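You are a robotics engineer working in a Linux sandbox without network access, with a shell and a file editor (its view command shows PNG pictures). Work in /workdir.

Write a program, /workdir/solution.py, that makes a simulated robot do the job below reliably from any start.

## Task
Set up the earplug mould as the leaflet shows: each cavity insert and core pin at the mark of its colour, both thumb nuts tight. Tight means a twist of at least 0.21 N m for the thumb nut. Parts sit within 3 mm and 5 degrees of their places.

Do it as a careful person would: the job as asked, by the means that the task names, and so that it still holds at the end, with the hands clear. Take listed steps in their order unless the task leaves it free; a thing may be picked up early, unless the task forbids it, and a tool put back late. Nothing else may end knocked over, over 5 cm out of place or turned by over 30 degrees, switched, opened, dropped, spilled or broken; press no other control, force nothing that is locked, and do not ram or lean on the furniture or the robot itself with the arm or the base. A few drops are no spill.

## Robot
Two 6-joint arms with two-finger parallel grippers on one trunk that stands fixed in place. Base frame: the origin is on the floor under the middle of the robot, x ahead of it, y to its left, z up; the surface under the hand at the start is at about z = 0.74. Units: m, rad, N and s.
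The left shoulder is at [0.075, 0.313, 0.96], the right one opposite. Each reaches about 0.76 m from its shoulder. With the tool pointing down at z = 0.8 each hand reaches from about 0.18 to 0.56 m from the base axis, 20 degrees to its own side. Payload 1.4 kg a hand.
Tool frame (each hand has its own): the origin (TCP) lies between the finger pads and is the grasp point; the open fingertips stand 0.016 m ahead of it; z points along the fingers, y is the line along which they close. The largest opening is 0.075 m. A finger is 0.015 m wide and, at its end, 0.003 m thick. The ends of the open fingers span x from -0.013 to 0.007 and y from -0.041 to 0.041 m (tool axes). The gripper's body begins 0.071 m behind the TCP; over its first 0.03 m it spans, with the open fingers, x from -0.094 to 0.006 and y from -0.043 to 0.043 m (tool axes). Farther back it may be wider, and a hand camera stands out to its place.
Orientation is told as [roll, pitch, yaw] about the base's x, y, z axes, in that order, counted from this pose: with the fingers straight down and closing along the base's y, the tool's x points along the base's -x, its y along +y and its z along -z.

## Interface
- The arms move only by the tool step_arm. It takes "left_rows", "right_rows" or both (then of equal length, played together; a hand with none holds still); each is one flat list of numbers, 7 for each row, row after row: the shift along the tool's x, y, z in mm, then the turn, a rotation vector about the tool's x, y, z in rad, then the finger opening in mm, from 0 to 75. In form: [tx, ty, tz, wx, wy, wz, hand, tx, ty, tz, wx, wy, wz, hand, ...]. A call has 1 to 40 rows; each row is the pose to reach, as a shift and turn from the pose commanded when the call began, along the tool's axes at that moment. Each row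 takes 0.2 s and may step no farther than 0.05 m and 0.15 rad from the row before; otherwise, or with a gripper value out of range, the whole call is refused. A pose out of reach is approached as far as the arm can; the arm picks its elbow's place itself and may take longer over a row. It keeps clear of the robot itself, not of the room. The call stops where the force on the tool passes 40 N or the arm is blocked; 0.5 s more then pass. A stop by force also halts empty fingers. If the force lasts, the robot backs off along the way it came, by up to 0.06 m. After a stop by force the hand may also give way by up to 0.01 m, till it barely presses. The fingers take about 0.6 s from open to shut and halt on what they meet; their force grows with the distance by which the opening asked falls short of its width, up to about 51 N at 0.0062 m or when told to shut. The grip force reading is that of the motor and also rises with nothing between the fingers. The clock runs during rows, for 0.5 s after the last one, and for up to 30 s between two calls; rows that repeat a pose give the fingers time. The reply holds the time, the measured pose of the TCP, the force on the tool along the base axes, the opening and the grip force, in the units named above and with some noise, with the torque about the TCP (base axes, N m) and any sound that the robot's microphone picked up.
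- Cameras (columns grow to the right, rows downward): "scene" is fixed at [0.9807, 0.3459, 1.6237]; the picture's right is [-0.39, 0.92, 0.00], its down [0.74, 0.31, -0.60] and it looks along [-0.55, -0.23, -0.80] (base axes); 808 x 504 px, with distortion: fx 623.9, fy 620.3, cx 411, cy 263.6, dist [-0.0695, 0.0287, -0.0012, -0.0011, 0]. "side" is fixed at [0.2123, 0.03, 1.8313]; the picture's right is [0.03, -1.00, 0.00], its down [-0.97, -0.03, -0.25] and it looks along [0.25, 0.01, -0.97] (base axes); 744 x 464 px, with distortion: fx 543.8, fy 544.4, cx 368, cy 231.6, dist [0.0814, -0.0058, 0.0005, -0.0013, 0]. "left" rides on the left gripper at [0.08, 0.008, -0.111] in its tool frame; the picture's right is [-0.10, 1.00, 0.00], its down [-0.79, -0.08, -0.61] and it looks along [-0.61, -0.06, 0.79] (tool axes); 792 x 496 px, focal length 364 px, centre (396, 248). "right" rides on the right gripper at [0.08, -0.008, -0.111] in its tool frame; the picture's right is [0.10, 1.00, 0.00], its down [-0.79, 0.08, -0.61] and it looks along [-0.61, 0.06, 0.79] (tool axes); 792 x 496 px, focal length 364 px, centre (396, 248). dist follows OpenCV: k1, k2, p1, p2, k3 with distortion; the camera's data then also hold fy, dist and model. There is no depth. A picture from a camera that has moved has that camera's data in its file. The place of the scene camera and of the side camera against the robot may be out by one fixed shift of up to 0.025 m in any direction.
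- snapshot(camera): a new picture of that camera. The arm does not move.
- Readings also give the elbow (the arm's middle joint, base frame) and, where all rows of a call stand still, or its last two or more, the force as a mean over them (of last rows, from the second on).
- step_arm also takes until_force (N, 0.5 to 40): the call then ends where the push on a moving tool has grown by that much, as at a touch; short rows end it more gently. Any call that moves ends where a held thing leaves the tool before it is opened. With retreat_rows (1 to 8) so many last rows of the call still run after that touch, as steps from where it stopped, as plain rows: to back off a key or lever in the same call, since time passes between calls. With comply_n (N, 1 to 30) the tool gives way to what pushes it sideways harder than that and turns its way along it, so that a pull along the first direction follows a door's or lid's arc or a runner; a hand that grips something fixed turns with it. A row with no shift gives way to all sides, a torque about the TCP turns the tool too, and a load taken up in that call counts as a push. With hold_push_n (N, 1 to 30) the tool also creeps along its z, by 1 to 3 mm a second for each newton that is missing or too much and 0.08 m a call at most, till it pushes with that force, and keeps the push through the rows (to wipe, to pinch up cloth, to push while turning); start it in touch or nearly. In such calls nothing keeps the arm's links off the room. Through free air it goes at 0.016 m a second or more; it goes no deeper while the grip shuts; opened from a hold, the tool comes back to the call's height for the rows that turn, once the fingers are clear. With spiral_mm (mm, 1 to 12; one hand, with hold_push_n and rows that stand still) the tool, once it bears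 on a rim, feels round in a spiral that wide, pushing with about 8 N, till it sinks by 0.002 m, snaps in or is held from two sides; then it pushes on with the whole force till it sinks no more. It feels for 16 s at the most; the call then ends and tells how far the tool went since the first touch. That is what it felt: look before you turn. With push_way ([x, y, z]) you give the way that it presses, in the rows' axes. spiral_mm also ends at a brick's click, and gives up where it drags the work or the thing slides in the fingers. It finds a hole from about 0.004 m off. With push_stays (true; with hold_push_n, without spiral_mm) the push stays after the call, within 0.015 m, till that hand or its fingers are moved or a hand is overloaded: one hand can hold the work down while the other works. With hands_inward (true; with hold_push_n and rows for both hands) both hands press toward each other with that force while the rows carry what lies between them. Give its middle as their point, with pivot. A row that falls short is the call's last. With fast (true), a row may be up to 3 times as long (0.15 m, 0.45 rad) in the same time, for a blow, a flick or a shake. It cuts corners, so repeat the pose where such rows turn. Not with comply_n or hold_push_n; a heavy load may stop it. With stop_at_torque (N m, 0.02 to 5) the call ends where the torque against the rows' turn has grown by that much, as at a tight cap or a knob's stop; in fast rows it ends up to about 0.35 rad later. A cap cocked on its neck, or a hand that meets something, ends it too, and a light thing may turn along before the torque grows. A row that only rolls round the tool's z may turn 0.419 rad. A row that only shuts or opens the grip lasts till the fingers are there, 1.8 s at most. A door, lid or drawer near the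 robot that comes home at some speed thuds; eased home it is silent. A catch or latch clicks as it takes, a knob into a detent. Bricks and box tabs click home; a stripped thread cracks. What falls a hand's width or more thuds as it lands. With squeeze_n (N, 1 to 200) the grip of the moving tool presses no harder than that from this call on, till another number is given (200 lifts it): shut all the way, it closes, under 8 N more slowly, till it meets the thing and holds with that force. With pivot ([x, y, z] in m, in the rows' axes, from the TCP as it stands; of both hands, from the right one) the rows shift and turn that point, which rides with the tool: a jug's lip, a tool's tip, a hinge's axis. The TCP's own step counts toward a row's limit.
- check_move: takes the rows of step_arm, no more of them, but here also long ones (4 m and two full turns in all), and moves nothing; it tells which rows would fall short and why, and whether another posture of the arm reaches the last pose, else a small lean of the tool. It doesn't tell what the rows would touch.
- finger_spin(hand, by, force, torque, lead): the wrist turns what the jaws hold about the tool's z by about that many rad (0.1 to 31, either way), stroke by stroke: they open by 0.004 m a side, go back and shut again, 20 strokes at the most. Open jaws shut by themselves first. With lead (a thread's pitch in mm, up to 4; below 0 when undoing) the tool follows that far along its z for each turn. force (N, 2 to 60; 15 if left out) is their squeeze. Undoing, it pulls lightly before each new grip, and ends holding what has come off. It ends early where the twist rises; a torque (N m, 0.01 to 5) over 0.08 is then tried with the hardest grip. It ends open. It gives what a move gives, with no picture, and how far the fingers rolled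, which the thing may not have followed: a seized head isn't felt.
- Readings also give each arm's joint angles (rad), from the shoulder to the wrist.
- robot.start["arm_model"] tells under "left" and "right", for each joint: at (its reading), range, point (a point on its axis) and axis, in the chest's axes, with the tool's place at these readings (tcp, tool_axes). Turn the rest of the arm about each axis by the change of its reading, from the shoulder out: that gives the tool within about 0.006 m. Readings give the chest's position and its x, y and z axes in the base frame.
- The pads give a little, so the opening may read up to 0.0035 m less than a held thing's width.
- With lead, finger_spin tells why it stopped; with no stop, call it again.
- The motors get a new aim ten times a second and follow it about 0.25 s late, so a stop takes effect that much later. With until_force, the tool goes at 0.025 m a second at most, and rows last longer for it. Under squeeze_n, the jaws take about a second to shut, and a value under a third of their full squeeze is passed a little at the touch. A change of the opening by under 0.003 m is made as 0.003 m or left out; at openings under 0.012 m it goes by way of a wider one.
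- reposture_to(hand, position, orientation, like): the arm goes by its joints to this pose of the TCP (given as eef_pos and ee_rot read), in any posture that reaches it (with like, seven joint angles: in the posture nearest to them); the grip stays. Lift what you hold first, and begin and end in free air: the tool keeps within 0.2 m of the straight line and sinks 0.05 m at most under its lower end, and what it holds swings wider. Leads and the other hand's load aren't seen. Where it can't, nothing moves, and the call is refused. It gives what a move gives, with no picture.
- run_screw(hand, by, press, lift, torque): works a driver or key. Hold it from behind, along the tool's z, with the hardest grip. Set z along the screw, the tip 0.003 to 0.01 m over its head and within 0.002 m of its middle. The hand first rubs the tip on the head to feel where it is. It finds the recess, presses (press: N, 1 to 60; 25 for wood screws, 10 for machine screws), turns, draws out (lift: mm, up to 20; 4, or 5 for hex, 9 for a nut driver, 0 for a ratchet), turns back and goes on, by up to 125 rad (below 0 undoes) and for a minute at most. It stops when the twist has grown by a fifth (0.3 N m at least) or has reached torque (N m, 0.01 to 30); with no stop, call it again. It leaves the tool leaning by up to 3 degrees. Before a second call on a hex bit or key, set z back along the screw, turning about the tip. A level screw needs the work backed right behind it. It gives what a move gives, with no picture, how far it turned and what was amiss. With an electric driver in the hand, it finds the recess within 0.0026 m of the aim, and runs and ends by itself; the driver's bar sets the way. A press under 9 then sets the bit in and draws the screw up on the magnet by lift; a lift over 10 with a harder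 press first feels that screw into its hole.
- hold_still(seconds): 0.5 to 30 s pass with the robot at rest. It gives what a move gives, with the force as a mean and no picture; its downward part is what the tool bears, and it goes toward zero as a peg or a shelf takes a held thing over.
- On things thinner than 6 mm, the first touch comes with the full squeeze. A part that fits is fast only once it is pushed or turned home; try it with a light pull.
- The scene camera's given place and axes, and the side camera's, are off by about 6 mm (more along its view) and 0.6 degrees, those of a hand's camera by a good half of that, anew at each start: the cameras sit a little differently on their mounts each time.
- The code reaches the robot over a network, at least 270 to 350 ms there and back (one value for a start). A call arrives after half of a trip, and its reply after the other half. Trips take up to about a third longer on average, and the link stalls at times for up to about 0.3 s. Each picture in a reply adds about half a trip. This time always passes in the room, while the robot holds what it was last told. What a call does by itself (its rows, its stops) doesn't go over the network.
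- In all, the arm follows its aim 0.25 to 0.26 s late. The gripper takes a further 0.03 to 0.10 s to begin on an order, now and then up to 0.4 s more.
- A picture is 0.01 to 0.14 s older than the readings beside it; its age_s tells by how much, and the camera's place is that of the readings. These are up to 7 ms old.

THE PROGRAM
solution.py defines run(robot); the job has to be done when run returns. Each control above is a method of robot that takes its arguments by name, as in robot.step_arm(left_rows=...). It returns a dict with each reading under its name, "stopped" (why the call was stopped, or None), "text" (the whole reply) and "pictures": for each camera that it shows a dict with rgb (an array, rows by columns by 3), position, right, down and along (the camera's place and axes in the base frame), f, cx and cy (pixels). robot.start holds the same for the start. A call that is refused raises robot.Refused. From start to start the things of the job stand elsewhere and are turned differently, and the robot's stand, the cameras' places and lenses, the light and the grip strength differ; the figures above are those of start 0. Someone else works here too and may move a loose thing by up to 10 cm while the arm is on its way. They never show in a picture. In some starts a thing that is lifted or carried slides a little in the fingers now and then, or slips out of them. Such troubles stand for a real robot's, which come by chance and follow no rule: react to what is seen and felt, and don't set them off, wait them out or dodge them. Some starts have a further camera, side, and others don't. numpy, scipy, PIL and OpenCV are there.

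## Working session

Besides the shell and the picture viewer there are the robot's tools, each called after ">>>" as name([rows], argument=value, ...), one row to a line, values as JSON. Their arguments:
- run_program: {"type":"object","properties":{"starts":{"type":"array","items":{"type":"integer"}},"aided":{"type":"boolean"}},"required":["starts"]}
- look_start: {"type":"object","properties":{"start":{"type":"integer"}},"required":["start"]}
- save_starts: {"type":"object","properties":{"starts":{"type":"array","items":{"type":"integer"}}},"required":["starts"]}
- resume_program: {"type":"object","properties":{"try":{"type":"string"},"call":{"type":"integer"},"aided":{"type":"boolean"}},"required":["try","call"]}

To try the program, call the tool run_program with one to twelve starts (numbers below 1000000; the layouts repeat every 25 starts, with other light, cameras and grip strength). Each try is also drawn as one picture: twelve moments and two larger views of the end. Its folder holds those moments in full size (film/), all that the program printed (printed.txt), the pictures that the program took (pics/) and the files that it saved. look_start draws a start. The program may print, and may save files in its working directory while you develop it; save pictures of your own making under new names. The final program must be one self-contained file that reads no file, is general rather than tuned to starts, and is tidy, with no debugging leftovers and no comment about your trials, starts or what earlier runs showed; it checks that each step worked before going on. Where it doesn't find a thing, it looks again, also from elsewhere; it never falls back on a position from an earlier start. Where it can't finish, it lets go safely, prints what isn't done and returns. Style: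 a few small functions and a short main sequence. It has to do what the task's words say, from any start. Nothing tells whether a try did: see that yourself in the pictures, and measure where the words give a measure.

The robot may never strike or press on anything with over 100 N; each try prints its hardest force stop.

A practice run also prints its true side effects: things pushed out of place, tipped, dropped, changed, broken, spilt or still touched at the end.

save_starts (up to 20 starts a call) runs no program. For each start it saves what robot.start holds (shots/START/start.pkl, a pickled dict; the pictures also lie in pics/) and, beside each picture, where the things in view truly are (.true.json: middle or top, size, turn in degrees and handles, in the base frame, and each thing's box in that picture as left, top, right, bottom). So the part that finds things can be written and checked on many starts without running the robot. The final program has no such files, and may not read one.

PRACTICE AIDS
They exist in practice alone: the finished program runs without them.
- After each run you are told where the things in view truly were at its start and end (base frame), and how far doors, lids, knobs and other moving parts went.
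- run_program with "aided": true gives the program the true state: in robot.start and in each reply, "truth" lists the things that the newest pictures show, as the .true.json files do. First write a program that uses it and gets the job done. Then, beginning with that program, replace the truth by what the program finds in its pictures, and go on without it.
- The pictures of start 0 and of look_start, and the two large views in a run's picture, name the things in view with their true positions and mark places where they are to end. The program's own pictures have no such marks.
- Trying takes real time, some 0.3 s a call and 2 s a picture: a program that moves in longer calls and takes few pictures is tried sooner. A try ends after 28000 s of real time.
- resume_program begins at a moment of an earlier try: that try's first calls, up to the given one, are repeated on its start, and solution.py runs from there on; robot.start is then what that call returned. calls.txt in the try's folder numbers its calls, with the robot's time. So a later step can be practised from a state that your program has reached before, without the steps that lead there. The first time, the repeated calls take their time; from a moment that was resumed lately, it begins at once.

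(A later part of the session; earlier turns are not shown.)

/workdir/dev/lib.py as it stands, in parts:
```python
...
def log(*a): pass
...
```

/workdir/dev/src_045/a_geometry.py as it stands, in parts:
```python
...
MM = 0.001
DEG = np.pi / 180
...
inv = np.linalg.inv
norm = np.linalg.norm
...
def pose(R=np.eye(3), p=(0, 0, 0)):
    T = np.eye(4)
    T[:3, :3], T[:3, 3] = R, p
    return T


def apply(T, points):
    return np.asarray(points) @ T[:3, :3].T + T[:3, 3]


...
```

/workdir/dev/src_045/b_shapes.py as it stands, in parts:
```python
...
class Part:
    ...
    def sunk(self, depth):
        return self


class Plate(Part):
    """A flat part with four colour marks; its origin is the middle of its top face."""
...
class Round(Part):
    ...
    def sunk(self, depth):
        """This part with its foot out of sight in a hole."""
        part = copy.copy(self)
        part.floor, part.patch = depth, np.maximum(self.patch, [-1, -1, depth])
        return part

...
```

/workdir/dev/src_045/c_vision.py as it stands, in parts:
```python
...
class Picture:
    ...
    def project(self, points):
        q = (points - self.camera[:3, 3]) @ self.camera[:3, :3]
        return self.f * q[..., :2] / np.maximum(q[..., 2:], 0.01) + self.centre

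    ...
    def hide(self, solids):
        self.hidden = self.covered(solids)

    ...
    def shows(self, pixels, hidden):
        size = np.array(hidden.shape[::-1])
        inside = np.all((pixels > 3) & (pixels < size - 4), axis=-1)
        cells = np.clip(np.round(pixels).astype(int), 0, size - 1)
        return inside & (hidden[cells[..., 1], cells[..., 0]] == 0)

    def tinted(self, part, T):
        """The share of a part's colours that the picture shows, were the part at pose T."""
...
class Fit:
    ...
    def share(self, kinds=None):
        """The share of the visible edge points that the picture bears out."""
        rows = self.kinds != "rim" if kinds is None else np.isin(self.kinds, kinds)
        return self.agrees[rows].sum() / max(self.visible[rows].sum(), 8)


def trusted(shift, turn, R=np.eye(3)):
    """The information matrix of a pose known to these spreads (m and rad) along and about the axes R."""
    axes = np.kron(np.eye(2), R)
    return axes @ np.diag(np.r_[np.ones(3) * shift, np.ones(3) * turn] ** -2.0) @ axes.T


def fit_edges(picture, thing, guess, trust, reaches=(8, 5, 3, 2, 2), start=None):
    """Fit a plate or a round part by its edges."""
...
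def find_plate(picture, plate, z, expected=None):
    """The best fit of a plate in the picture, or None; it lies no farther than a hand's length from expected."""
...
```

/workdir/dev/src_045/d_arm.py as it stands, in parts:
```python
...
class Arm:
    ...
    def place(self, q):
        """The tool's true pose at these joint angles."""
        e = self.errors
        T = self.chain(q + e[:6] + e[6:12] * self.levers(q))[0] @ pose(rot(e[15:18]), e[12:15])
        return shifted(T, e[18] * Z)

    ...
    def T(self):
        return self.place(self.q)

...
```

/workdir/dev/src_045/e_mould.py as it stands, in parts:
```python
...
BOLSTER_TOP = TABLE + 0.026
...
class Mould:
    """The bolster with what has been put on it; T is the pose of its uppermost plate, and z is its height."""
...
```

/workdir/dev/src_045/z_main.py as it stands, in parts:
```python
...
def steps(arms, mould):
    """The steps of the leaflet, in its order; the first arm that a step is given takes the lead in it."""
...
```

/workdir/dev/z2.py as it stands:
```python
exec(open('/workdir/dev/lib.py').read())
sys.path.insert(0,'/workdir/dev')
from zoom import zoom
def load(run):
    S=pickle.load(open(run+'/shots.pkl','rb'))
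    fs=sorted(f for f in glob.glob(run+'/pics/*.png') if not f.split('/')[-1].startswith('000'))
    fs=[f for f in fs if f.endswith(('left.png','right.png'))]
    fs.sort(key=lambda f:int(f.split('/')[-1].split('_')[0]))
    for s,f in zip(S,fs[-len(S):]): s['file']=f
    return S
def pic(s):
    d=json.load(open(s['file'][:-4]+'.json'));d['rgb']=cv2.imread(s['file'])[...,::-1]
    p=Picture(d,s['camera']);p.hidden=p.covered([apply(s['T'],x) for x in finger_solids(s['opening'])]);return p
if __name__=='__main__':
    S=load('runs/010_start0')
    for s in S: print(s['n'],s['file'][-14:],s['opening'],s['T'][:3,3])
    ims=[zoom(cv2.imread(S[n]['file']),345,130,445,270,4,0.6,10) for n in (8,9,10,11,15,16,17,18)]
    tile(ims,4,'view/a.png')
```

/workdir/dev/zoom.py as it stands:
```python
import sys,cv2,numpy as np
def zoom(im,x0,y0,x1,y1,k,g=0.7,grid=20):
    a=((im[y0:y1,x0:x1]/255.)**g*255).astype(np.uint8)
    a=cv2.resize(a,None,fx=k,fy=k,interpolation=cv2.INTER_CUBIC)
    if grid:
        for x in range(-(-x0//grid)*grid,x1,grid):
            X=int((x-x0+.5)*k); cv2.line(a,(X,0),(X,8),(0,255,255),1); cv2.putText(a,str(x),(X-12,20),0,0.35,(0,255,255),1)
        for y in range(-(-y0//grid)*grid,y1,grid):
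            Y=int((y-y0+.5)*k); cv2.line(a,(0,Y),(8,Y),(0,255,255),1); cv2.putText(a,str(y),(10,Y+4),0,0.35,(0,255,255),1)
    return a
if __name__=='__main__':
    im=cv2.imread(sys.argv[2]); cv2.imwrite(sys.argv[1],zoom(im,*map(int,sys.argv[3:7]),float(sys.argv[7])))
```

```bash
cd /workdir; for r in runs/046_start*; do echo == $r; grep -n "seated\|TROUBLE\|STEP\|STOP" $r/log.txt | awk '/STEP fit_nut/{f=1} /STEP fit_part green pin/{f=0} f||/TROUBLE|STOP/' | cut -c1-150; done
```

```text
== runs/046_start44
250:[92] STEP fit_nut thumb nut call 310
288:[105]  seated [0.29 0.2  6.99] 0.77 1.0
290:[106]  seated [0.17 0.09 7.53] 0.78 0.56
292:[107]  seated [0.17 0.11 7.51] 0.7 0.31
303:[108]  seated [-0.06 -0.07  7.43] 0.86 0.44
314:[109]  seated [-0.04 -0.01  6.75] 0.78 0.44
325:[110]  seated [-0.07 -0.06  6.48] 0.75 0.69
336:[111]  seated [-0.29 -0.08  6.1 ] 0.74 0.56
347:[112]  seated [-0.01 -0.04  4.95] 0.71 0.62
358:[113]  seated [-0.29 -0.48  6.43] 0.67 0.56
369:[114]  seated [-0.02 -0.25  3.71] 0.67 0.5
380:[115]  seated [-0.29 -0.05  3.9 ] 0.69 0.5
391:[116]  seated [0.   0.05 2.45] 0.82 0.38
402:[117]  seated [-0.08  0.01  2.05] 0.77 0.5
413:[118]  seated [ 0.03 -0.04  1.33] 0.68 0.5
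433:[119]  seated [-0.06 -0.05 -0.33] 0.91 1.0
434:[119] STEP fit_nut thumb nut call 536
469:[132]  seated [0.67 0.12 6.8 ] 0.83 1.0
471:[133]  seated [0.24 0.09 7.66] 0.76 0.69
473:[134]  seated [ 0.55 -0.09  7.7 ] 0.74 0.62
484:[135]  seated [ 0.67 -0.15  7.23] 0.79 0.69
495:[136]  seated [0.51 0.1  6.24] 0.84 0.69
506:[137]  seated [ 0.6  -0.1   6.04] 0.82 0.56
517:[138]  seated [ 0.47 -0.05  5.29] 0.82 0.5
528:[139]  seated [ 0.55 -0.03  4.63] 0.72 0.75
539:[140]  seated [0.62 0.05 3.81] 0.74 0.56
550:[141]  seated [0.45 0.07 3.22] 0.79 0.56
561:[142]  seated [0.42 0.11 2.87] 0.83 0.69
572:[143]  seated [ 0.3  -0.02  2.58] 0.75 0.5
583:[144]  seated [0.53 0.03 1.5 ] 0.71 0.62
594:[145]  seated [ 0.45 -0.07  0.85] 0.71 0.56
613:[146]  seated [ 0.18 -0.22 -1.78] 0.78 1.0
== runs/046_start45
21:[19] STOP stopped in row 2 (right hand): the arm was blocked; the commanded pose is now the measured one 0.0205 [ 0.3  -0.01  0.79] []
22:[19] TROUBLE the right arm stopped in row 2 (right hand): the arm was blocked; the commanded pose is now the measured one
234:[89] STEP fit_nut thumb nut call 288
269:[102]  seated [0.03 0.23 7.55] 0.89 1.0
271:[103]  seated [ 0.17 -0.07  6.75] 0.91 1.0
273:[104]  seated [0.04 0.17 7.22] 0.8 0.69
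284:[105]  seated [0.03 0.   6.62] 0.81 0.75
295:[106]  seated [0.08 0.04 5.84] 0.83 0.69
306:[107]  seated [-0.06 -0.04  5.05] 0.84 0.94
317:[108]  seated [ 0.03 -0.11  4.42] 0.93 0.75
328:[109]  seated [-0.01 -0.06  3.89] 0.86 0.69
339:[110]  seated [ 0.05 -0.06  3.25] 0.76 0.69
350:[111]  seated [ 0.09 -0.05  2.74] 0.85 0.69
361:[112]  seated [-0.04 -0.06  2.  ] 0.81 0.69
372:[113]  seated [-0.03 -0.01  1.51] 0.76 0.69
383:[114]  seated [ 0.09 -0.12  0.58] 0.85 0.69
396:[115]  seated [ 0.12 -0.09  0.17] 0.74 0.81
409:[116]  seated [-0.    0.07 -0.22] 0.7 0.69
422:[117]  seated [-0.34  0.2  -0.82] 0.91 1.0
423:[117] STEP fit_nut thumb nut call 523
457:[130]  seated [ 0.01 -0.54  7.32] 0.83 1.0
459:[131]  seated [ 0.25 -0.26  7.39] 0.72 0.81
461:[132]  seated [ 0.05 -0.17  7.34] 0.87 0.75
472:[133]  seated [ 0.12 -0.11  6.99] 0.84 0.62
483:[134]  seated [ 0.03 -0.14  6.25] 0.86 0.69
494:[135]  seated [ 0.16 -0.23  5.56] 0.8 0.56
505:[136]  seated [ 0.11 -0.08  5.17] 0.84 0.56
516:[137]  seated [ 0.07 -0.22  4.29] 0.8 0.56
527:[138]  seated [ 0.1  -0.17  3.64] 0.8 0.62
538:[139]  seated [ 0.07 -0.18  3.13] 0.84 0.5
549:[140]  seated [-0.05 -0.12  2.47] 0.84 0.56
560:[141]  seated [ 0.06 -0.21  2.02] 0.83 0.69
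571:[142]  seated [ 0.1  -0.14  1.33] 0.84 0.56
582:[143]  seated [ 0.03 -0.23  0.5 ] 0.9 0.56
595:[144]  seated [ 0.15 -0.22  0.05] 0.83 0.69
611:[145]  seated [-0.08 -0.23 -0.7 ] 0.87 1.0
== runs/046_start46
227:[87] STEP fit_nut thumb nut call 277
267:[100]  seated [0.2  0.17 7.05] 0.78 0.69
269:[101]  seated [-0.22  0.22  8.02] 0.74 0.56
271:[102]  seated [-0.17  0.13  8.05] 0.76 0.44
282:[103]  seated [-0.24  0.06  7.82] 0.71 0.44
293:[104]  seated [-0.06  0.04  6.41] 0.76 0.31
304:[105]  seated [-0.01  0.11  5.8 ] 0.76 0.38
315:[106]  seated [-0.09  0.08  5.43] 0.79 0.44
326:[107]  seated [ 0.02 -0.07  4.74] 0.76 0.44
337:[108]  seated [-0.26 -0.02  4.74] 0.77 0.31
348:[109]  seated [-0.32  0.03  4.35] 0.76 0.38
359:[110]  seated [-0.43  0.03  3.89] 0.72 0.44
370:[111]  seated [-0.44  0.03  3.23] 0.75 0.31
381:[112]  seated [-0.12  0.06  1.52] 0.75 0.44
392:[113]  seated [-0.17  0.32  1.32] 0.77 0.38
403:[114]  seated [ 0.23 -0.02 10.79] 0.69 0.12
404:[114] TROUBLE the thumb nut is not on its stud
408:[117]  seated [0.15 0.25 0.03] 0.83 1.0
410:[118]  seated [-0.11  0.43  0.17] 0.8 0.62
412:[119]  seated [-0.24  0.21  1.38] 0.74 0.38
427:[120]  seated [-0.34 -0.18  0.89] 0.7 0.5
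442:[121]  seated [-0.24  0.22  1.37] 0.79 0.38
450:[122]  seated [0.18 0.27 0.3 ] 0.8 0.69
451:[122] STEP fit_nut thumb nut call 555
491:[135]  seated [0.28 0.24 7.09] 0.76 1.0
493:[136]  seated [0.27 0.16 8.54] 0.72 0.75
495:[137]  seated [ 0.37 -0.14  8.49] 0.77 0.5
506:[138]  seated [ 0.25 -0.03  7.8 ] 0.72 0.62
517:[139]  seated [0.23 0.03 6.97] 0.79 0.56
528:[140]  seated [ 0.27 -0.1   6.59] 0.75 0.62
539:[141]  seated [0.32 0.02 5.68] 0.79 0.62
550:[142]  seated [ 0.32 -0.01  5.27] 0.8 0.56
561:[143]  seated [0.31 0.07 4.4 ] 0.78 0.56
572:[144]  seated [0.21 0.02 4.13] 0.76 0.56
583:[145]  seated [0.3  0.1  3.12] 0.8 0.56
594:[146]  seated [0.08 0.11 2.86] 0.76 0.56
605:[147]  seated [ 0.08 -0.43  3.9 ] 0.78 0.56
616:[148]  seated [ 0.15 -0.08  1.5 ] 0.72 0.62
627:[149]  seated [0.16 0.06 0.87] 0.78 0.62
635:[150]  seated [0.38 0.35 0.56] 0.92 0.94
== runs/046_start54
248:[91] STEP fit_nut thumb nut call 292
260:[97] STOP stopped in row 8 (right hand): the held thing left the tool; the commanded pose is now the measured one 0.0 [ 0.42 -0.09  0.87] []
261:[97] TROUBLE the right arm stopped in row 8 (right hand): the held thing left the tool; the commanded pose is now the measured one
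262:[97] STOP lost its load 0.0 [ 0.42 -0.09  0.87] []
266:[100]  seated [ 0.22  0.43 12.48] 0.49 0.0
303:[113]  seated [-0.15 -0.08  7.37] 0.83 0.88
305:[114]  seated [ 0.11 -0.17  7.41] 0.85 0.88
307:[115]  seated [-0.01 -0.06  7.42] 0.83 0.69
318:[116]  seated [-0.07 -0.03  6.8 ] 0.87 0.56
329:[117]  seated [ 0.03 -0.06  6.13] 0.84 0.69
340:[118]  seated [ 0.07 -0.07  5.52] 0.87 0.69
351:[119]  seated [ 0.03 -0.06  4.82] 0.84 0.62
362:[120]  seated [ 0.07 -0.12  4.16] 0.83 0.75
373:[121]  seated [ 0.14 -0.18  3.49] 0.82 0.69
384:[122]  seated [ 0.16 -0.05  3.13] 0.75 0.75
395:[123]  seated [ 0.14 -0.06  2.52] 0.82 0.75
406:[124]  seated [ 0.13 -0.04  1.97] 0.82 0.75
417:[125]  seated [-0.03 -0.06  1.02] 0.77 0.75
428:[126]  seated [0.14 0.   0.82] 0.76 0.69
441:[127]  seated [ 0.15 -0.08 -0.01] 0.76 0.69
453:[128]  seated [-0.05 -0.04 -0.66] 0.82 0.94
454:[128] STEP fit_nut thumb nut call 551
489:[141]  seated [-0.01 -0.23  7.04] 0.82 0.88
491:[142]  seated [ 0.19 -0.5   7.16] 0.84 0.5
493:[143]  seated [ 0.41 -0.45  7.86] 0.87 0.31
504:[144]  seated [ 0.62 -0.62  7.8 ] 0.78 0.5
515:[145]  seated [ 0.64 -0.62  6.88] 0.8 0.38
526:[146]  seated [ 0.49 -0.58  6.18] 0.8 0.5
537:[147]  seated [ 0.51 -0.44  5.79] 0.84 0.19
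538:[147] TROUBLE the thumb nut is not on its stud
542:[150]  seated [-0.06 -0.12  4.5 ] 0.83 1.0
544:[151]  seated [ 0.22 -0.43  4.62] 0.84 0.75
546:[152]  seated [ 0.21 -0.18  5.3 ] 0.8 0.44
557:[153]  seated [ 0.33 -0.37  4.82] 0.88 0.38
568:[154]  seated [ 0.46 -0.36  4.49] 0.76 0.31
579:[155]  seated [ 0.4  -0.52  3.44] 0.84 0.38
590:[156]  seated [ 0.38 -0.29  2.93] 0.8 0.38
601:[157]  seated [ 0.33 -0.16  2.42] 0.78 0.31
612:[158]  seated [ 0.21 -0.34  1.41] 0.83 0.31
623:[159]  seated [ 0.31 -0.4   0.82] 0.82 0.5
645:[160]  seated [ 0.29 -0.48  0.05] 0.8 0.44
653:[161]  seated [-0.1  -0.34 -0.68] 0.87 0.75
== runs/046_start67
234:[88] STEP fit_nut thumb nut call 278
270:[101]  seated [-0.48 -0.21  7.35] 0.85 1.0
272:[102]  seated [-0.16 -0.14  7.75] 0.82 0.88
274:[103]  seated [-0.22 -0.11  7.63] 0.84 0.62
285:[104]  seated [-0.29  0.    7.33] 0.84 0.62
296:[105]  seated [-0.13 -0.13  6.37] 0.83 0.62
307:[106]  seated [-0.24 -0.09  5.89] 0.74 0.62
318:[107]  seated [-0.29 -0.03  5.39] 0.82 0.56
329:[108]  seated [-0.15 -0.06  4.83] 0.78 0.56
340:[109]  seated [-0.24 -0.12  4.03] 0.8 0.62
351:[110]  seated [-0.21 -0.14  3.42] 0.78 0.56
362:[111]  seated [-0.16 -0.07  3.04] 0.78 0.62
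373:[112]  seated [-0.2  -0.11  2.34] 0.72 0.62
384:[113]  seated [-0.28 -0.13  1.64] 0.7 0.62
395:[114]  seated [-0.07  0.08  1.75] 0.72 0.62
406:[115]  seated [-0.16 -0.12  0.08] 0.71 0.62
419:[116]  seated [-0.04 -0.19  0.57] 0.9 1.0
420:[116] STEP fit_nut thumb nut call 499
457:[130]  seated [ 0.14 -0.07  7.86] 0.8 1.0
459:[131]  seated [0.13 0.05 8.6 ] 0.75 0.75
461:[132]  seated [-0.12  0.07  7.63] 0.76 0.44
472:[133]  seated [ 0.06 -0.07  7.01] 0.77 0.38
483:[134]  seated [-0.1  -0.01  6.33] 0.86 0.44
494:[135]  seated [-0.02 -0.05  5.74] 0.72 0.5
505:[136]  seated [ 0.26 -0.15  5.32] 0.79 0.38
516:[137]  seated [ 0.1  -0.04  4.61] 0.79 0.44
527:[138]  seated [0.4  0.34 5.82] 0.72 0.5
538:[139]  seated [-0.13 -0.12  2.99] 0.79 0.44
549:[140]  seated [-0.06 -0.16  2.45] 0.87 0.38
560:[141]  seated [ 0.01  0.18 12.11] 0.71 0.19
561:[141] TROUBLE the thumb nut is not on its stud
565:[144]  seated [0.03 0.04 1.83] 0.86 1.0
567:[145]  seated [ 0.27 -0.16  2.22] 0.83 0.81
569:[146]  seated [ 0.33 -0.08  2.36] 0.67 0.56
580:[147]  seated [0.27 0.03 2.04] 0.72 0.44
591:[148]  seated [-0.05 -0.03  0.91] 0.74 0.44
613:[149]  seated [ 0.41 -0.01  0.94] 0.71 0.56
623:[150]  seated [-0.01 -0.11  0.03] 0.82 0.62
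```

```bash
cd /workdir; cat dev/v.py; cat dev/lib.py
```

```text
# v.py run n1 n2 ... : crops round the fingers
__name__='x'
exec(open('/workdir/dev/z2.py').read())
import glob
run=glob.glob('/workdir/runs/'+sys.argv[1]+'*')[0]
S=load(run)
box=[int(v) for v in sys.argv[2].split(',')]
x0,y0,x1,y1,k,cols=box[0],box[1],box[2],box[3],box[4]/10,box[5]
ims=[]
for n in sys.argv[3:]:
    im=zoom(cv2.imread(S[int(n)]['file']),x0,y0,x1,y1,k,0.7,0); cv2.putText(im,n,(4,16),0,0.6,(0,255,255),1); ims.append(im)
tile(ims,min(cols,len(ims)),'/workdir/view/a.png')
import sys,glob,pickle,json,time
exec(''.join(open(f).read() for f in sorted(glob.glob('/workdir/src/*.py'))))
np.set_printoptions(precision=3,suppress=True,linewidth=170)
def campose(pic): return pose(Rotation.from_matrix(np.array([pic['right'],pic['down'],pic['along']]).T).as_matrix(),pic['position'])
def read_pose(r,side): return pose(Rotation.from_euler('xyz',r[side+'_ee_rot']).as_matrix()@DOWN,r[side+'_eef_pos'])
def render(pic,fits=(),box=None,k=1,pts=()):
    a=(np.clip(pic.rgb*.65,0,1)**.7*255).astype(np.uint8)[...,::-1]
    x0,y0,x1,y1=box or (0,0,792,496)
    a=cv2.resize(a[y0:y1,x0:x1],None,fx=k,fy=k,interpolation=cv2.INTER_CUBIC).copy()
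    def dot(u,c): cv2.circle(a,tuple(np.clip(np.round((u-[x0,y0]+.5)*k-.5),-9e3,9e3).astype(int).tolist()),1 if k>1.5 else 0,c,-1)
    for f in fits:
        if f is None: continue
        for u,v,g in zip(f.seen,f.visible,f.agrees):
            if v: dot(u,(0,255,0) if g else (0,0,255))
    for P in pts:
        for u in pic.project(P): dot(u,(0,255,255))
    return a
def tile(ims,cols,out):
    ims=list(ims)
    while len(ims)%cols: ims.append(ims[0]*0)
    cv2.imwrite(out,np.vstack([np.hstack(ims[i:i+cols]) for i in range(0,len(ims),cols)]))
U6 = np.r_[[1000] * 3, [57.3] * 3]
def log(*a): pass
class FakeRobot:
    def __init__(s,n): s.start=pickle.load(open(f'/workdir/shots/{n}/start.pkl','rb'))
def things(n):
    out={}
    for f in glob.glob(f'/workdir/shots/{n}/pics/*.true.json'):
        for t in json.load(open(f))['things']: out[(t['name'],tuple(t['centre']))]=t
    return list(out.values())
```

```bash
cd /workdir; python3 dev/v.py 046_start46 280,170,520,400,25,3 101 113 114 118 119 122; cat dev/z2.py
```

```text
exec(open('/workdir/dev/lib.py').read())
sys.path.insert(0,'/workdir/dev')
from zoom import zoom
def load(run):
    S=pickle.load(open(run+'/shots.pkl','rb'))
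    fs=sorted(f for f in glob.glob(run+'/pics/*.png') if not f.split('/')[-1].startswith('000'))
    fs=[f for f in fs if f.endswith(('left.png','right.png'))]
    fs.sort(key=lambda f:int(f.split('/')[-1].split('_')[0]))
    for s,f in zip(S,fs[-len(S):]): s['file']=f
    return S
def pic(s):
    d=json.load(open(s['file'][:-4]+'.json'));d['rgb']=cv2.imread(s['file'])[...,::-1]
    p=Picture(d,s['camera']);p.hidden=p.covered([apply(s['T'],x) for x in finger_solids(s['opening'])]);return p
if __name__=='__main__':
    S=load('runs/010_start0')
    for s in S: print(s['n'],s['file'][-14:],s['opening'],s['T'][:3,3])
    ims=[zoom(cv2.imread(S[n]['file']),345,130,445,270,4,0.6,10) for n in (8,9,10,11,15,16,17,18)]
    tile(ims,4,'view/a.png')
```

View /workdir/view/a.png

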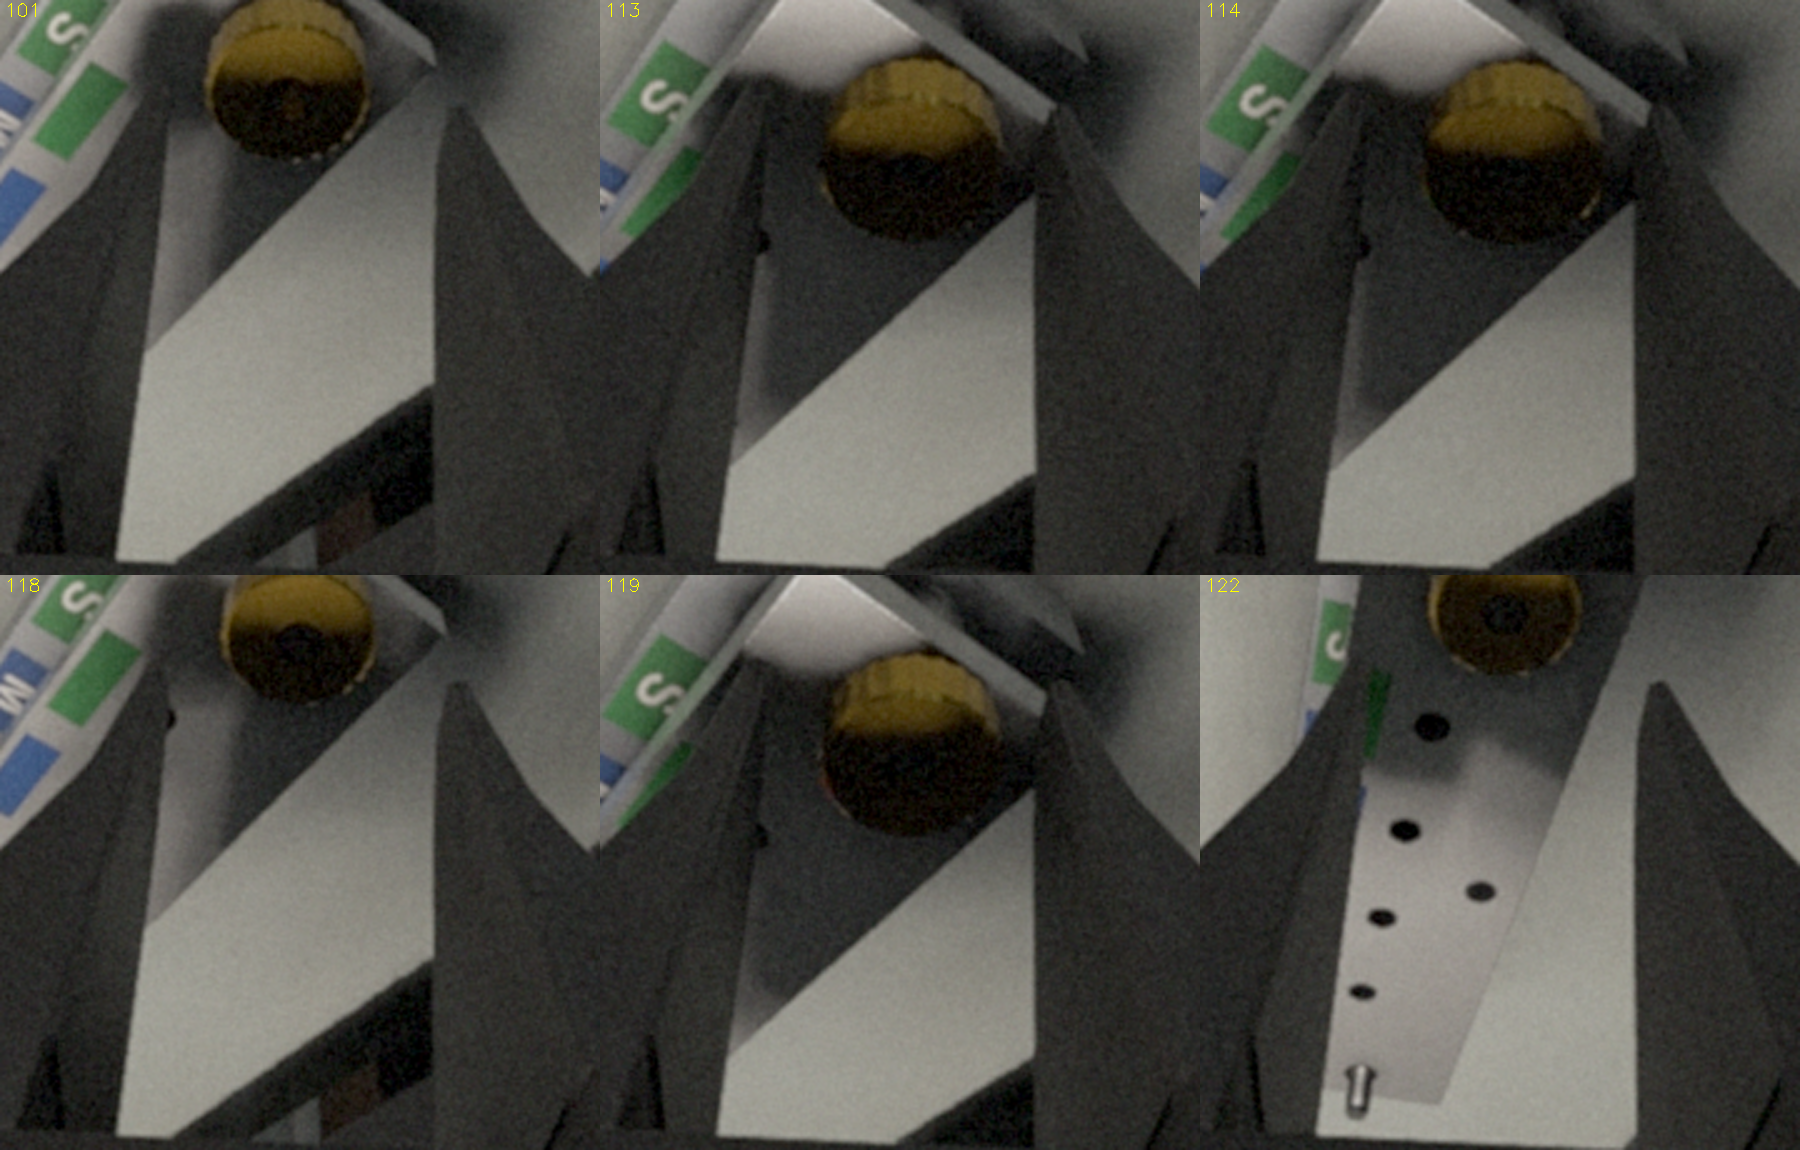

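```bash
cd /workdir; nproc; cat > dev/pres.py <<'EOF'
# presence test on saved pictures: pres.py -> dev/pres.pkl
__name__='x'
exec(open('/workdir/dev/z2.py').read())
import re, multiprocessing as mp
cv2.setNumThreads(1)
SEATS=[s.args[2] for n,s in steps([None,None],None) if len(s.args)>2]
def one(run):
    S=load(run); out=[]
    marks=[(int(m.group(1))) for m in re.finditer(r'\[(-?\d+)\] STEP fit_',open(run+'/log.txt').read())]
    if len(marks)!=12: return []
    for s in S:
        if s['mould'] is None or s['mould'][0] is None: continue
        k=sum(s['n']>m for m in marks)-1   # the current step
        if k<0: continue
        m=Mould(); m.T,m.trust=s['mould'][0],s['mould'][2]; m.plate=Plate.__new__(Plate); m.plate.__dict__.update(s['mould'][1]); m.z=BOLSTER_TOP+(0.026 if k>4 else 0)
        p=pic(s)
        if s['held']:
            part=next(x.part for x in SEATS if x.part.name==s['held'])
            p.hide([apply(s['T']@s['grasp'],part.body)])
        if norm(p.camera[:3,3]-m.T[:3,3])>0.3: continue
        f=find_plate(p,m.plate,m.z,m.T)
        if f is None: continue
        m.T,m.trust=f.T,f.trust
        for j,seat in enumerate(SEATS):
            if (j<=4)!=(k<=4) or (j==k and s['held'] is None) or (j==4 and k<4 and 0): continue
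            part=seat.part
            column=np.vstack([part.body+seat.place,part.body+seat.place+Z*seat.entry])
            if p.shows(p.project(apply(m.T,column)),p.hidden).mean()<0.95: continue
            d=norm(p.camera[:3,3]-apply(m.T,seat.place))
            if d>0.27: continue
            trust=trusted(np.array([0.35,0.35,2.5])*MM,0.8*DEG)
            fits=[fit_edges(p,part.sunk(-place[2]),m.T@pose(p=place),trust,(4,3,2,2)) for place in seat.place+np.arange(0,seat.entry+3*MM,2.5*MM)[:,None]*Z]
            out.append(dict(run=run,n=s['n'],seat=j,name=part.name,there=j<k,d=d,fits=[(*(apply(inv(m.T),x.T[:3,3])-seat.place)*1000,x.share(),p.tinted(part,x.T)) for x in fits]))
    return out
runs=sorted(glob.glob('runs/04[456]_start*'))
import os
res=[]
pids=[]
N=int(sys.argv[1])
for w in range(N):
    pid=os.fork()
    if pid==0:
        r=sum((one(x) for x in runs[w::N]),[]); pickle.dump(r,open(f'/tmp/pres{w}.pkl','wb')); os._exit(0)
    pids.append(pid)
for p_ in pids: os.waitpid(p_,0)
res=sum((pickle.load(open(f'/tmp/pres{w}.pkl','rb')) for w in range(N)),[])
pickle.dump(res,open('dev/pres.pkl','wb')); print(len(res))
EOF
time OMP_NUM_THREADS=1 OPENBLAS_NUM_THREADS=1 python3 dev/pres.py $(nproc)
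```

```text
2
4647
real	9m14.438s
user	12m15.213s
sys	0m9.352s
```

```bash
cd /workdir; cat > dev/pres2.py <<'EOF'
import pickle,numpy as np,collections
R=pickle.load(open('dev/pres.pkl','rb'))
kind=lambda r:r['name'].split()[-1]
for rule in ('share','sum'):
  print(rule)
  for k in ('insert','lid','nut','pin','nozzle'):
    for there in (True,False):
        rs=[r for r in R if kind(r)==k and r['there']==there and r['d']<0.24]
        if not rs: continue
        b=np.array([max(r['fits'],key=(lambda f:f[3]) if rule=='share' else (lambda f:f[3]+0.5*f[4])) for r in rs])
        lat=np.hypot(b[:,0],b[:,1])<2
        s=' '.join('%d'%np.sum((b[:,3]>a)&(b[:,4]>t)&lat) for a,t in ((.55,.2),(.55,.5),(.6,.5),(.6,.6),(.65,.5),(.5,.7)))
        q=(0,1,5,50) if there else (100,99,95,50)
        print(k,there,len(rs),'| pass',s,'| share',np.percentile(b[:,3],q).round(2),'tint',np.percentile(b[:,4],q).round(2), 'h',np.percentile(b[:,2],(0,1,50,99,100)).round(1) if there else '')
EOF
python3 dev/pres2.py
```

```text
share
insert True 222 | pass 222 222 222 222 222 222 | share [0.74 0.77 0.82 0.92] tint [1. 1. 1. 1.] h [-0.5 -0.3  0.6  2.3  2.4]
insert False 372 | pass 24 0 0 0 0 0 | share [0.74 0.7  0.65 0.43] tint [0.5  0.44 0.31 0.  ] h 
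lid False 14 | pass 0 0 0 0 0 0 | share [0.27 0.27 0.26 0.18] tint [0.25 0.25 0.25 0.  ] h 
nut True 502 | pass 501 497 497 495 497 484 | share [0.67 0.75 0.8  0.86] tint [0.   0.56 0.75 1.  ] h [-0.4 -0.4 -0.1  0.3  0.4]
nut False 24 | pass 0 0 0 0 0 0 | share [0.47 0.46 0.45 0.32] tint [0. 0. 0. 0.] h 
pin True 601 | pass 601 601 601 601 601 601 | share [0.73 0.81 0.86 0.96] tint [0.81 0.88 0.94 1.  ] h [-0.8 -0.6  0.   0.7  1. ]
pin False 1772 | pass 18 8 2 0 1 0 | share [0.78 0.67 0.55 0.29] tint [0.69 0.56 0.5  0.  ] h 
nozzle False 698 | pass 0 0 0 0 0 0 | share [0.79 0.71 0.62 0.23] tint [0.44 0.06 0.   0.  ] h 
sum
insert True 222 | pass 222 222 222 222 222 222 | share [0.74 0.77 0.82 0.92] tint [1. 1. 1. 1.] h [-0.5 -0.3  0.6  2.3  2.4]
insert False 372 | pass 28 0 0 0 0 0 | share [0.74 0.7  0.64 0.42] tint [0.56 0.5  0.44 0.  ] h 
lid False 14 | pass 0 0 0 0 0 0 | share [0.27 0.27 0.26 0.18] tint [0.25 0.25 0.25 0.  ] h 
nut True 502 | pass 501 497 497 496 497 484 | share [0.67 0.75 0.8  0.86] tint [0.   0.56 0.81 1.  ] h [-0.4 -0.4 -0.1  0.3  0.4]
nut False 24 | pass 0 0 0 0 0 0 | share [0.47 0.46 0.45 0.32] tint [0. 0. 0. 0.] h 
pin True 601 | pass 601 601 601 601 601 601 | share [0.73 0.81 0.86 0.96] tint [0.81 0.94 0.94 1.  ] h [-0.8 -0.6  0.   0.7  1. ]
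pin False 1772 | pass 19 10 2 0 1 0 | share [0.78 0.67 0.55 0.27] tint [0.69 0.62 0.56 0.  ] h 
nozzle False 698 | pass 0 0 0 0 0 0 | share [0.79 0.71 0.62 0.23] tint [0.44 0.06 0.   0.  ] h 
```

```bash
cd /workdir; cat >> dev/pres2.py <<'EOF'
print()
for k in ('insert','lid','nut','pin','nozzle'):
    for there in (True,False):
        rs=[r for r in R if kind(r)==k and r['there']==there and r['d']<0.24]
        if not rs: continue
        b=np.array([max(r['fits'],key=lambda f:f[3]+f[4]) for r in rs]); s=np.sort(b[:,3]+b[:,4])
        print(k,there,(s[:8] if there else s[-8:]).round(2), np.percentile(b[:,2],(0,1,50,99,100)).round(1) if there else '')
EOF
python3 dev/pres2.py | tail -9
python3 - <<'EOF'
import glob,re,collections,numpy as np
D=collections.defaultdict(list)
for f in sorted(glob.glob('/workdir/runs/04[456]_start*/log.txt')):
    cur=None;L=open(f).read().split('\n')
    for i,l in enumerate(L):
        m=re.search(r'STEP fit_\w+ (.*) call',l)
        if m: cur=m.group(1).split()[-1]
        if ' seated' in l and ('STEP' in L[i+1] or L[i+1]==''):
            v=re.findall(r'-?\d+\.?\d*',l.split('seated')[1]); D[cur].append([float(x) for x in v])
for k,v in D.items():
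    v=np.array([x for x in v if len(x)==5]); print(k,len(v),'share',np.sort(v[:,3])[:4],'tint',np.sort(v[:,4])[:4],'sum',np.sort(v[:,3]+v[:,4])[:4],'h',np.sort(v[:,2])[[0,1,-3,-2,-1]])
EOF
```

```text
insert True [1.74 1.74 1.77 1.78 1.8  1.8  1.81 1.81] [-0.5 -0.3  0.6  2.3  2.4]
insert False [1.04 1.06 1.06 1.07 1.07 1.07 1.09 1.1 ] 
lid False [0.22 0.25 0.27 0.29 0.34 0.42 0.42 0.43] 
nut True [0.79 1.15 1.28 1.34 1.37 1.38 1.45 1.45] [-0.4 -0.4 -0.1  0.3  0.4]
nut False [0.39 0.39 0.4  0.45 0.45 0.45 0.45 0.47] 
pin True [1.73 1.76 1.76 1.76 1.77 1.78 1.78 1.78] [-0.8 -0.6  0.   0.7  1. ]
pin False [1.16 1.16 1.17 1.18 1.18 1.23 1.24 1.28] 
nozzle False [0.72 0.72 0.72 0.72 0.73 0.73 0.77 0.79] 
insert 64 share [0.71 0.74 0.75 0.75] tint [0.94 1.   1.   1.  ] sum [1.71 1.74 1.75 1.75] h [-0.54 -0.27  1.24  1.33  1.64]
lid 16 share [0.94 0.94 0.96 0.97] tint [1. 1. 1. 1.] sum [1.94 1.94 1.96 1.97] h [-1.38 -1.23  0.37  0.76  1.41]
nut 32 share [0.66 0.78 0.8  0.82] tint [0.62 0.69 0.75 0.88] sum [1.44 1.49 1.6  1.62] h [-1.78 -1.39  0.56  0.57  0.78]
pin 64 share [0.78 0.78 0.83 0.84] tint [0.75 0.75 0.81 0.81] sum [1.67 1.71 1.76 1.76] h [-0.86 -0.8   0.41  0.44  0.53]
nozzle 16 share [0.77 0.87 0.87 0.9 ] tint [0.88 0.94 0.94 0.94] sum [1.77 1.8  1.86 1.87] h [-0.66 -0.51 -0.14 -0.07  0.04]
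```

```bash
cd /workdir; sed -n 1,50p runs/046_start45/log.txt | cut -c1-170; sed -n 248,272p runs/046_start54/log.txt | cut -c1-170; cat dev/ed.py
```

```text
[-1] STEP calibrate  call 0
[6]    learn 1 3.0 [ 0.13 -0.01  0.35 -0.21 -0.16 -0.6 ] [ 0.   -5.15 -0.28 37.15 22.22 -4.49]
[7]    learn 2 1.9 [-0.18 -0.15 -0.18 -0.03  0.05 -0.04] [ -0.    -6.85  -0.23  44.11  23.3  -10.59]
[8]    learn 3 1.3 [ 0.18  0.07 -0.13 -0.06 -0.03  0.17] [ -0.    -5.42  -1.41  42.29  24.93 -10.47]
[9]    learn 4 1.1 [0.94 0.31 0.02 0.19 0.07 0.12] [ -0.    -3.07  -3.34  40.01  26.03 -11.43]
[10]    learn 5 1.0 [ 0.37 -0.32 -0.3   0.05 -0.09 -0.14] [ -0.    -2.86  -3.94  40.38  26.32 -11.  ]
[10] STEP calibrate  call 18
[13]    learn 1 3.6 [ 0.08  0.01  0.14 -0.1  -0.25  0.51] [ 0.    0.78  1.52 20.98 14.89 -2.62]
[14]    learn 2 1.8 [-0.08  0.19  0.15 -0.   -0.52 -0.12] [ -0.    -6.09   1.39  32.77  18.93 -60.68]
[15]    learn 3 1.2 [ 0.11  0.59  0.41 -0.3  -0.37 -0.1 ] [  0.    -5.75   0.36  36.02  26.36 -58.3 ]
[16]    learn 4 1.3 [ 0.08  0.12  0.32 -0.02  0.16 -0.27] [  0.    -5.48  -0.62  35.67  28.08 -58.7 ]
[17]    learn 5 1.1 [-0.2  -0.05  0.03  0.14 -0.25  0.31] [  0.    -5.69  -0.82  36.63  27.86 -58.75]
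[17] STEP bring_near  call 31
[18]    learn 6 1.1 [-0.58 -0.01  0.23  0.59 -1.23 -0.5 ] [-0.01 -2.79 -3.52 40.52 26.14 -9.13]
[19]    track [-2.25  2.27 -0.21  0.26  0.22  0.29] 0.91 154
[19] collar 0.0205
[19]   tow [-8.5   0.28  0.  ] [-19.46  -2.71  -0.  ] -2.317723796884996
[19]   tow [-11.12  -0.93   0.  ] [-20.2   -9.29  -0.  ] -2.4744445738417165
[19]   tow [-13.14  -1.85   0.  ] [-15.54  -7.06  -0.  ] -2.7110877285464463
[19]   tow [-14.91  -2.73   0.  ] [-13.56  -6.81  -0.  ] -2.150136893309007
[19] STOP stopped in row 2 (right hand): the arm was blocked; the commanded pose is now the measured one 0.0205 [ 0.3  -0.01  0.79] []
[19] TROUBLE the right arm stopped in row 2 (right hand): the arm was blocked; the commanded pose is now the measured one
[20]    learn 7 1.1 [ 0.59 -1.23 -0.5   0.1  -0.58 -0.27] [-0.01 -2.46 -3.1  41.03 26.07 -8.79]
[21]    track [-0.17  0.72  0.04 -0.11  0.04 -0.08] 0.89 215
[21] collar 0.0203
[21]   tow [-1.24 -6.02  0.  ] [-2.71 -0.65 -0.  ] -1.408108736873026
[21]   tow [-2.29 -6.86  0.  ] [-8.14 -6.5  -0.  ] -1.4941375959558467
[21]   tow [-3.75 -8.47  0.  ] [-11.18 -12.39  -0.  ] -1.4245407604593918
[21]   tow [-4.16 -8.63  0.  ] [-3.18 -1.16 -0.  ] -1.6886762264122224
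[22]    learn 8 1.1 [-0.15 -0.61 -0.34  0.38  0.21  0.37] [-0.01 -5.06 -0.36 40.93 25.92 -8.5 ]
[23]    track [ 0.55  0.42 -0.19 -0.04  0.28  0.13] 0.92 249
[23] collar 0.0205
[23]   tow [-5.25  2.11  0.  ] [ -5.61 -14.13  -0.  ] -3.4560711983430137
[23]   tow [-5.99 -0.82  0.  ] [ -5.74 -22.58  -0.  ] -3.9533534604816456
[23]   tow [-6.08 -3.97  0.  ] [ -0.64 -24.2   -0.  ] -4.669744014201727
[23]   tow [-5.64 -6.41  0.  ] [  3.39 -18.79  -0.  ] -4.796291986506662
[23]   tow [-6.04 -7.79  0.  ] [ -3.1  -10.58  -0.  ] -4.140822449086312
[24]    learn 9 1.2 [-0.25  0.15  0.51  1.48  0.93 -0.71] [-0.01 -7.02  2.7  40.85 26.57 -8.39]
[25]    track [-1.41 -0.06 -1.35 -0.04  0.06  0.06] 0.92 165
[25] collar 0.0205
[25]   tow [-1.33 -7.69  0.  ] [ -6.66 -13.13   0.  ] 0.04850943198253521
[25]   tow [-2.74 -9.35  0.  ] [-10.9  -12.79   0.  ] 0.1333810884238673
[25]   tow [ -4.09 -10.99   0.  ] [-10.4  -12.56   0.  ] 0.25338078630210426
[25]   tow [ -5.03 -12.32   0.  ] [ -7.16 -10.24   0.  ] 0.9509994693677193
[25]   tow [ -5.17 -12.82   0.  ] [-1.14 -3.9   0.  ] 0.7072903917231255
[26]    learn 10 1.2 [ 1.39  0.87 -0.59  0.15  0.46 -1.01] [-0.01 -6.66  3.06 41.02 27.15 -8.48]
[26] STEP fit_part green insert call 99
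[27]    blob 443 0 False
[27]    blob 711 1.06 [455.93 209.18 744.68   0.     0.     1.  ]
[27]    blob 223 0 False
[91] STEP fit_nut thumb nut call 292
[92]    blob 150 0 False
[92]    blob 583 0.9 [ 484.37 -331.84  750.42   -0.58    0.13    0.81]
[92]    blob 559 1.09 [ 464.87 -148.72  738.56    0.      0.      1.  ]
[92]   plan thumb nut [ 464.87 -148.72  738.56] [0. 0. 1.] clear 12.0 turn 0 slant 0 [ 0.  0. -1.]
[93]    blob 2537 0.95 [ 460.79 -149.11  742.67    0.      0.      1.  ]
[94]   near thumb nut [ 461.22 -149.    744.25] [0. 0. 1.] 0.84
[95]   near thumb nut [ 460.99 -148.71  743.15] [0.01 0.   1.  ] 0.84
[96]   near thumb nut [ 460.72 -148.22  742.86] [0.01 0.01 1.  ] 0.86
[96]   gripped 0.0265
[97]    held [-0.32  0.07  0.88  0.06  0.13 -0.  ] 0.98
[97]   place clear 0.013023795527331974 turn -19.99397110503421 view 130 slant 1.0994245599995112
[97] STOP stopped in row 8 (right hand): the held thing left the tool; the commanded pose is now the measured one 0.0 [ 0.42 -0.09  0.87] []
[97] TROUBLE the right arm stopped in row 8 (right hand): the held thing left the tool; the commanded pose is now the measured one
[97] STOP lost its load 0.0 [ 0.42 -0.09  0.87] []
[98]    learn 13 1.1 [ 0.25  0.    0.53  0.35  1.04 -0.84] [ -0.07 -11.14   8.96  20.43 -28.38 -17.12]
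[99]    learn 14 0.8 [ 0.98  1.63  0.24 -0.78 -0.17  0.  ] [ -0.1  -11.45   8.59  19.45 -27.46 -20.92]
[100]    track [-0.17 -0.21  0.02  0.    0.07 -0.07] 1.0 90
[100]  seated [ 0.22  0.43 12.48] 0.49 0.0
[101]    blob 120 0 False
[101]    blob 593 0.84 [ 484.6  -331.12  750.39   -0.54    0.16    0.83]
[101]    blob 547 1.08 [ 465.73 -145.3   740.98    0.      0.      1.  ]
[101]   plan thumb nut [ 465.73 -145.3   740.98] [0. 0. 1.] clear 14.6 turn -25 slant 0 [ 0.  0. -1.]
[102]    blob 2471 1.0 [ 464.1  -146.64  740.66    0.      0.      1.  ]
[102]    blob 2261 0.65 [ 478.6  -320.6   749.25    0.17   -0.77    0.62]
def sub(f, a, b):
    f='/workdir/src/'+f if '/' not in f else f
    s=open(f).read(); assert s.count(a)==1, (f, s.count(a), a); open(f,'w').write(s.replace(a,b))
def between(f, a, b, new):
    f='/workdir/src/'+f if '/' not in f else f
    s=open(f).read(); i=s.index(a); j=s.index(b,i) if b else len(s); open(f,'w').write(s[:i]+new+s[j:])
```

```bash
cd /workdir; for f in runs/04[2-6]_start*/log.txt runs/038*/log.txt; do grep -H -B3 "left the tool" $f | grep -v TROUBLE | cut -c1-175 | sed 's/the commanded pose is now the measured one//; s/runs\///; s/\/log.txt//' | grep "STOP"; done; echo; for f in runs/04[2-6]_start*/log.txt; do python3 - "$f" <<'EOF'
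import sys,re
cur=None
for l in open(sys.argv[1]):
    m=re.search(r'STEP \w+ (.*) call',l)
    if m: cur=m.group(1)
    if 'TROUBLE' in l: print(sys.argv[1][5:16],cur,'|',l.split('TROUBLE')[1].strip()[:75])
EOF
done
```

```text
042_start33:[85] STOP stopped in row 6 (right hand): the held thing left the tool;  0.0 [ 0.43 -0.28  0.86] []
042_start33:[110] STOP stopped in row 1 (right hand): the held thing left the tool;  0.0 [0.29 0.01 0.82] []
044_start35:[34] STOP stopped in row 4 (left hand): the held thing left the tool;  0.0 [ 0.41 -0.05  0.81] []
044_start36:[21] STOP stopped in row 5 (left hand): the held thing left the tool;  0.0 [0.21 0.13 0.81] []
044_start37:[86] STOP stopped in row 8 (right hand): the held thing left the tool;  0.0 [ 0.48 -0.16  0.79] []
044_start38:[114] STOP stopped in row 13 (right hand): the held thing left the tool;  0.0 [ 0.47 -0.45  0.8 ] []
045_start36:[38] STOP stopped in row 6 (left hand): the held thing left the tool;  0.0 [0.46 0.35 0.87] []
045_start36:[122] STOP stopped in row 7 (right hand): the held thing left the tool;  0.0 [ 0.4  -0.26  0.79] []
045_start41:[40] STOP stopped in row 6 (left hand): the held thing left the tool;  0.0 [0.46 0.39 0.87] []
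046_start54:[97] STOP stopped in row 8 (right hand): the held thing left the tool;  0.0 [ 0.42 -0.09  0.87] []

042_start26  | the right arm stopped in row 3 (right hand): the arm was blocked; the comma
042_start26 green insert | the green insert is no longer where it was
042_start26  | the fingers missed the thumb nut
042_start26  | the fingers missed the thumb nut
042_start26  | the fingers missed the thumb nut
042_start26  | the fingers missed the thumb nut
042_start26  | the fingers missed the thumb nut
042_start27  | the left arm fell short
042_start28 nozzle | the nozzle does not go in
042_start28 nozzle | the nozzle does not go in
042_start28 nozzle | the nozzle does not go in
042_start31  | the left arm stopped in row 2 (left hand): the arm was blocked; the command
042_start31 green insert | the green insert is no longer where it was
042_start32  | the thumb nut is no longer where it was
042_start33  | the right arm stopped in row 6 (right hand): the held thing left the tool; 
042_start33  | the right arm stopped in row 1 (right hand): the held thing left the tool; 
042_start33  | the thumb nut does not go in
042_start33  | the thumb nut does not go in
042_start33  | the thumb nut does not go in
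043_start26  | the right arm stopped in row 2 (right hand): the arm was blocked; the comma
043_start26 thumb nut | the thumb nut is not on its stud
043_start26 thumb nut | the thumb nut does not go in
043_start26 thumb nut | the thumb nut does not go in
043_start26 thumb nut | the thumb nut does not go in
043_start26 thumb nut | the thumb nut does not go in
043_start26 thumb nut | the thumb nut does not go in
043_start33 nozzle | the nozzle is not down in its place
044_start26  | the right arm stopped in row 3 (right hand): the arm was blocked; the comma
044_start34  | the right arm stopped in row 3 (right hand): the arm was blocked; the comma
044_start35  | the left arm stopped in row 2 (left hand): the arm was blocked; the command
044_start35 green insert | the left arm stopped in row 4 (left hand): the held thing left the tool; th
044_start36  | a place is out of reach
044_start36  | the left arm stopped in row 5 (left hand): the held thing left the tool; th
044_start36  | a place is out of reach
044_start36  | a place is out of reach
044_start36  | a place is out of reach
044_start36  | a place is out of reach
044_start37  | the right arm stopped in row 2 (right hand): the arm was blocked; the comma
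044_start37 thumb nut | the right arm stopped in row 8 (right hand): the held thing left the tool; 
044_start38  | the left arm stopped in row 3 (left hand): the arm was blocked; the command
044_start38 thumb nut | the right arm stopped in row 13 (right hand): the held thing left the tool;
045_start36 blue insert | the left arm stopped in row 6 (left hand): the held thing left the tool; th
045_start36 thumb nut | the right arm stopped in row 7 (right hand): the held thing left the tool; 
045_start41 blue insert | the left arm stopped in row 6 (left hand): the held thing left the tool; th
045_start41 blue insert | the blue insert is not between the fingers
045_start41 blue insert | the blue insert is not between the fingers
046_start45  | the right arm stopped in row 2 (right hand): the arm was blocked; the comma
046_start46 thumb nut | the thumb nut is not on its stud
046_start54 thumb nut | the right arm stopped in row 8 (right hand): the held thing left the tool; 
046_start54 thumb nut | the thumb nut is not on its stud
046_start67 thumb nut | the thumb nut is not on its stud
```

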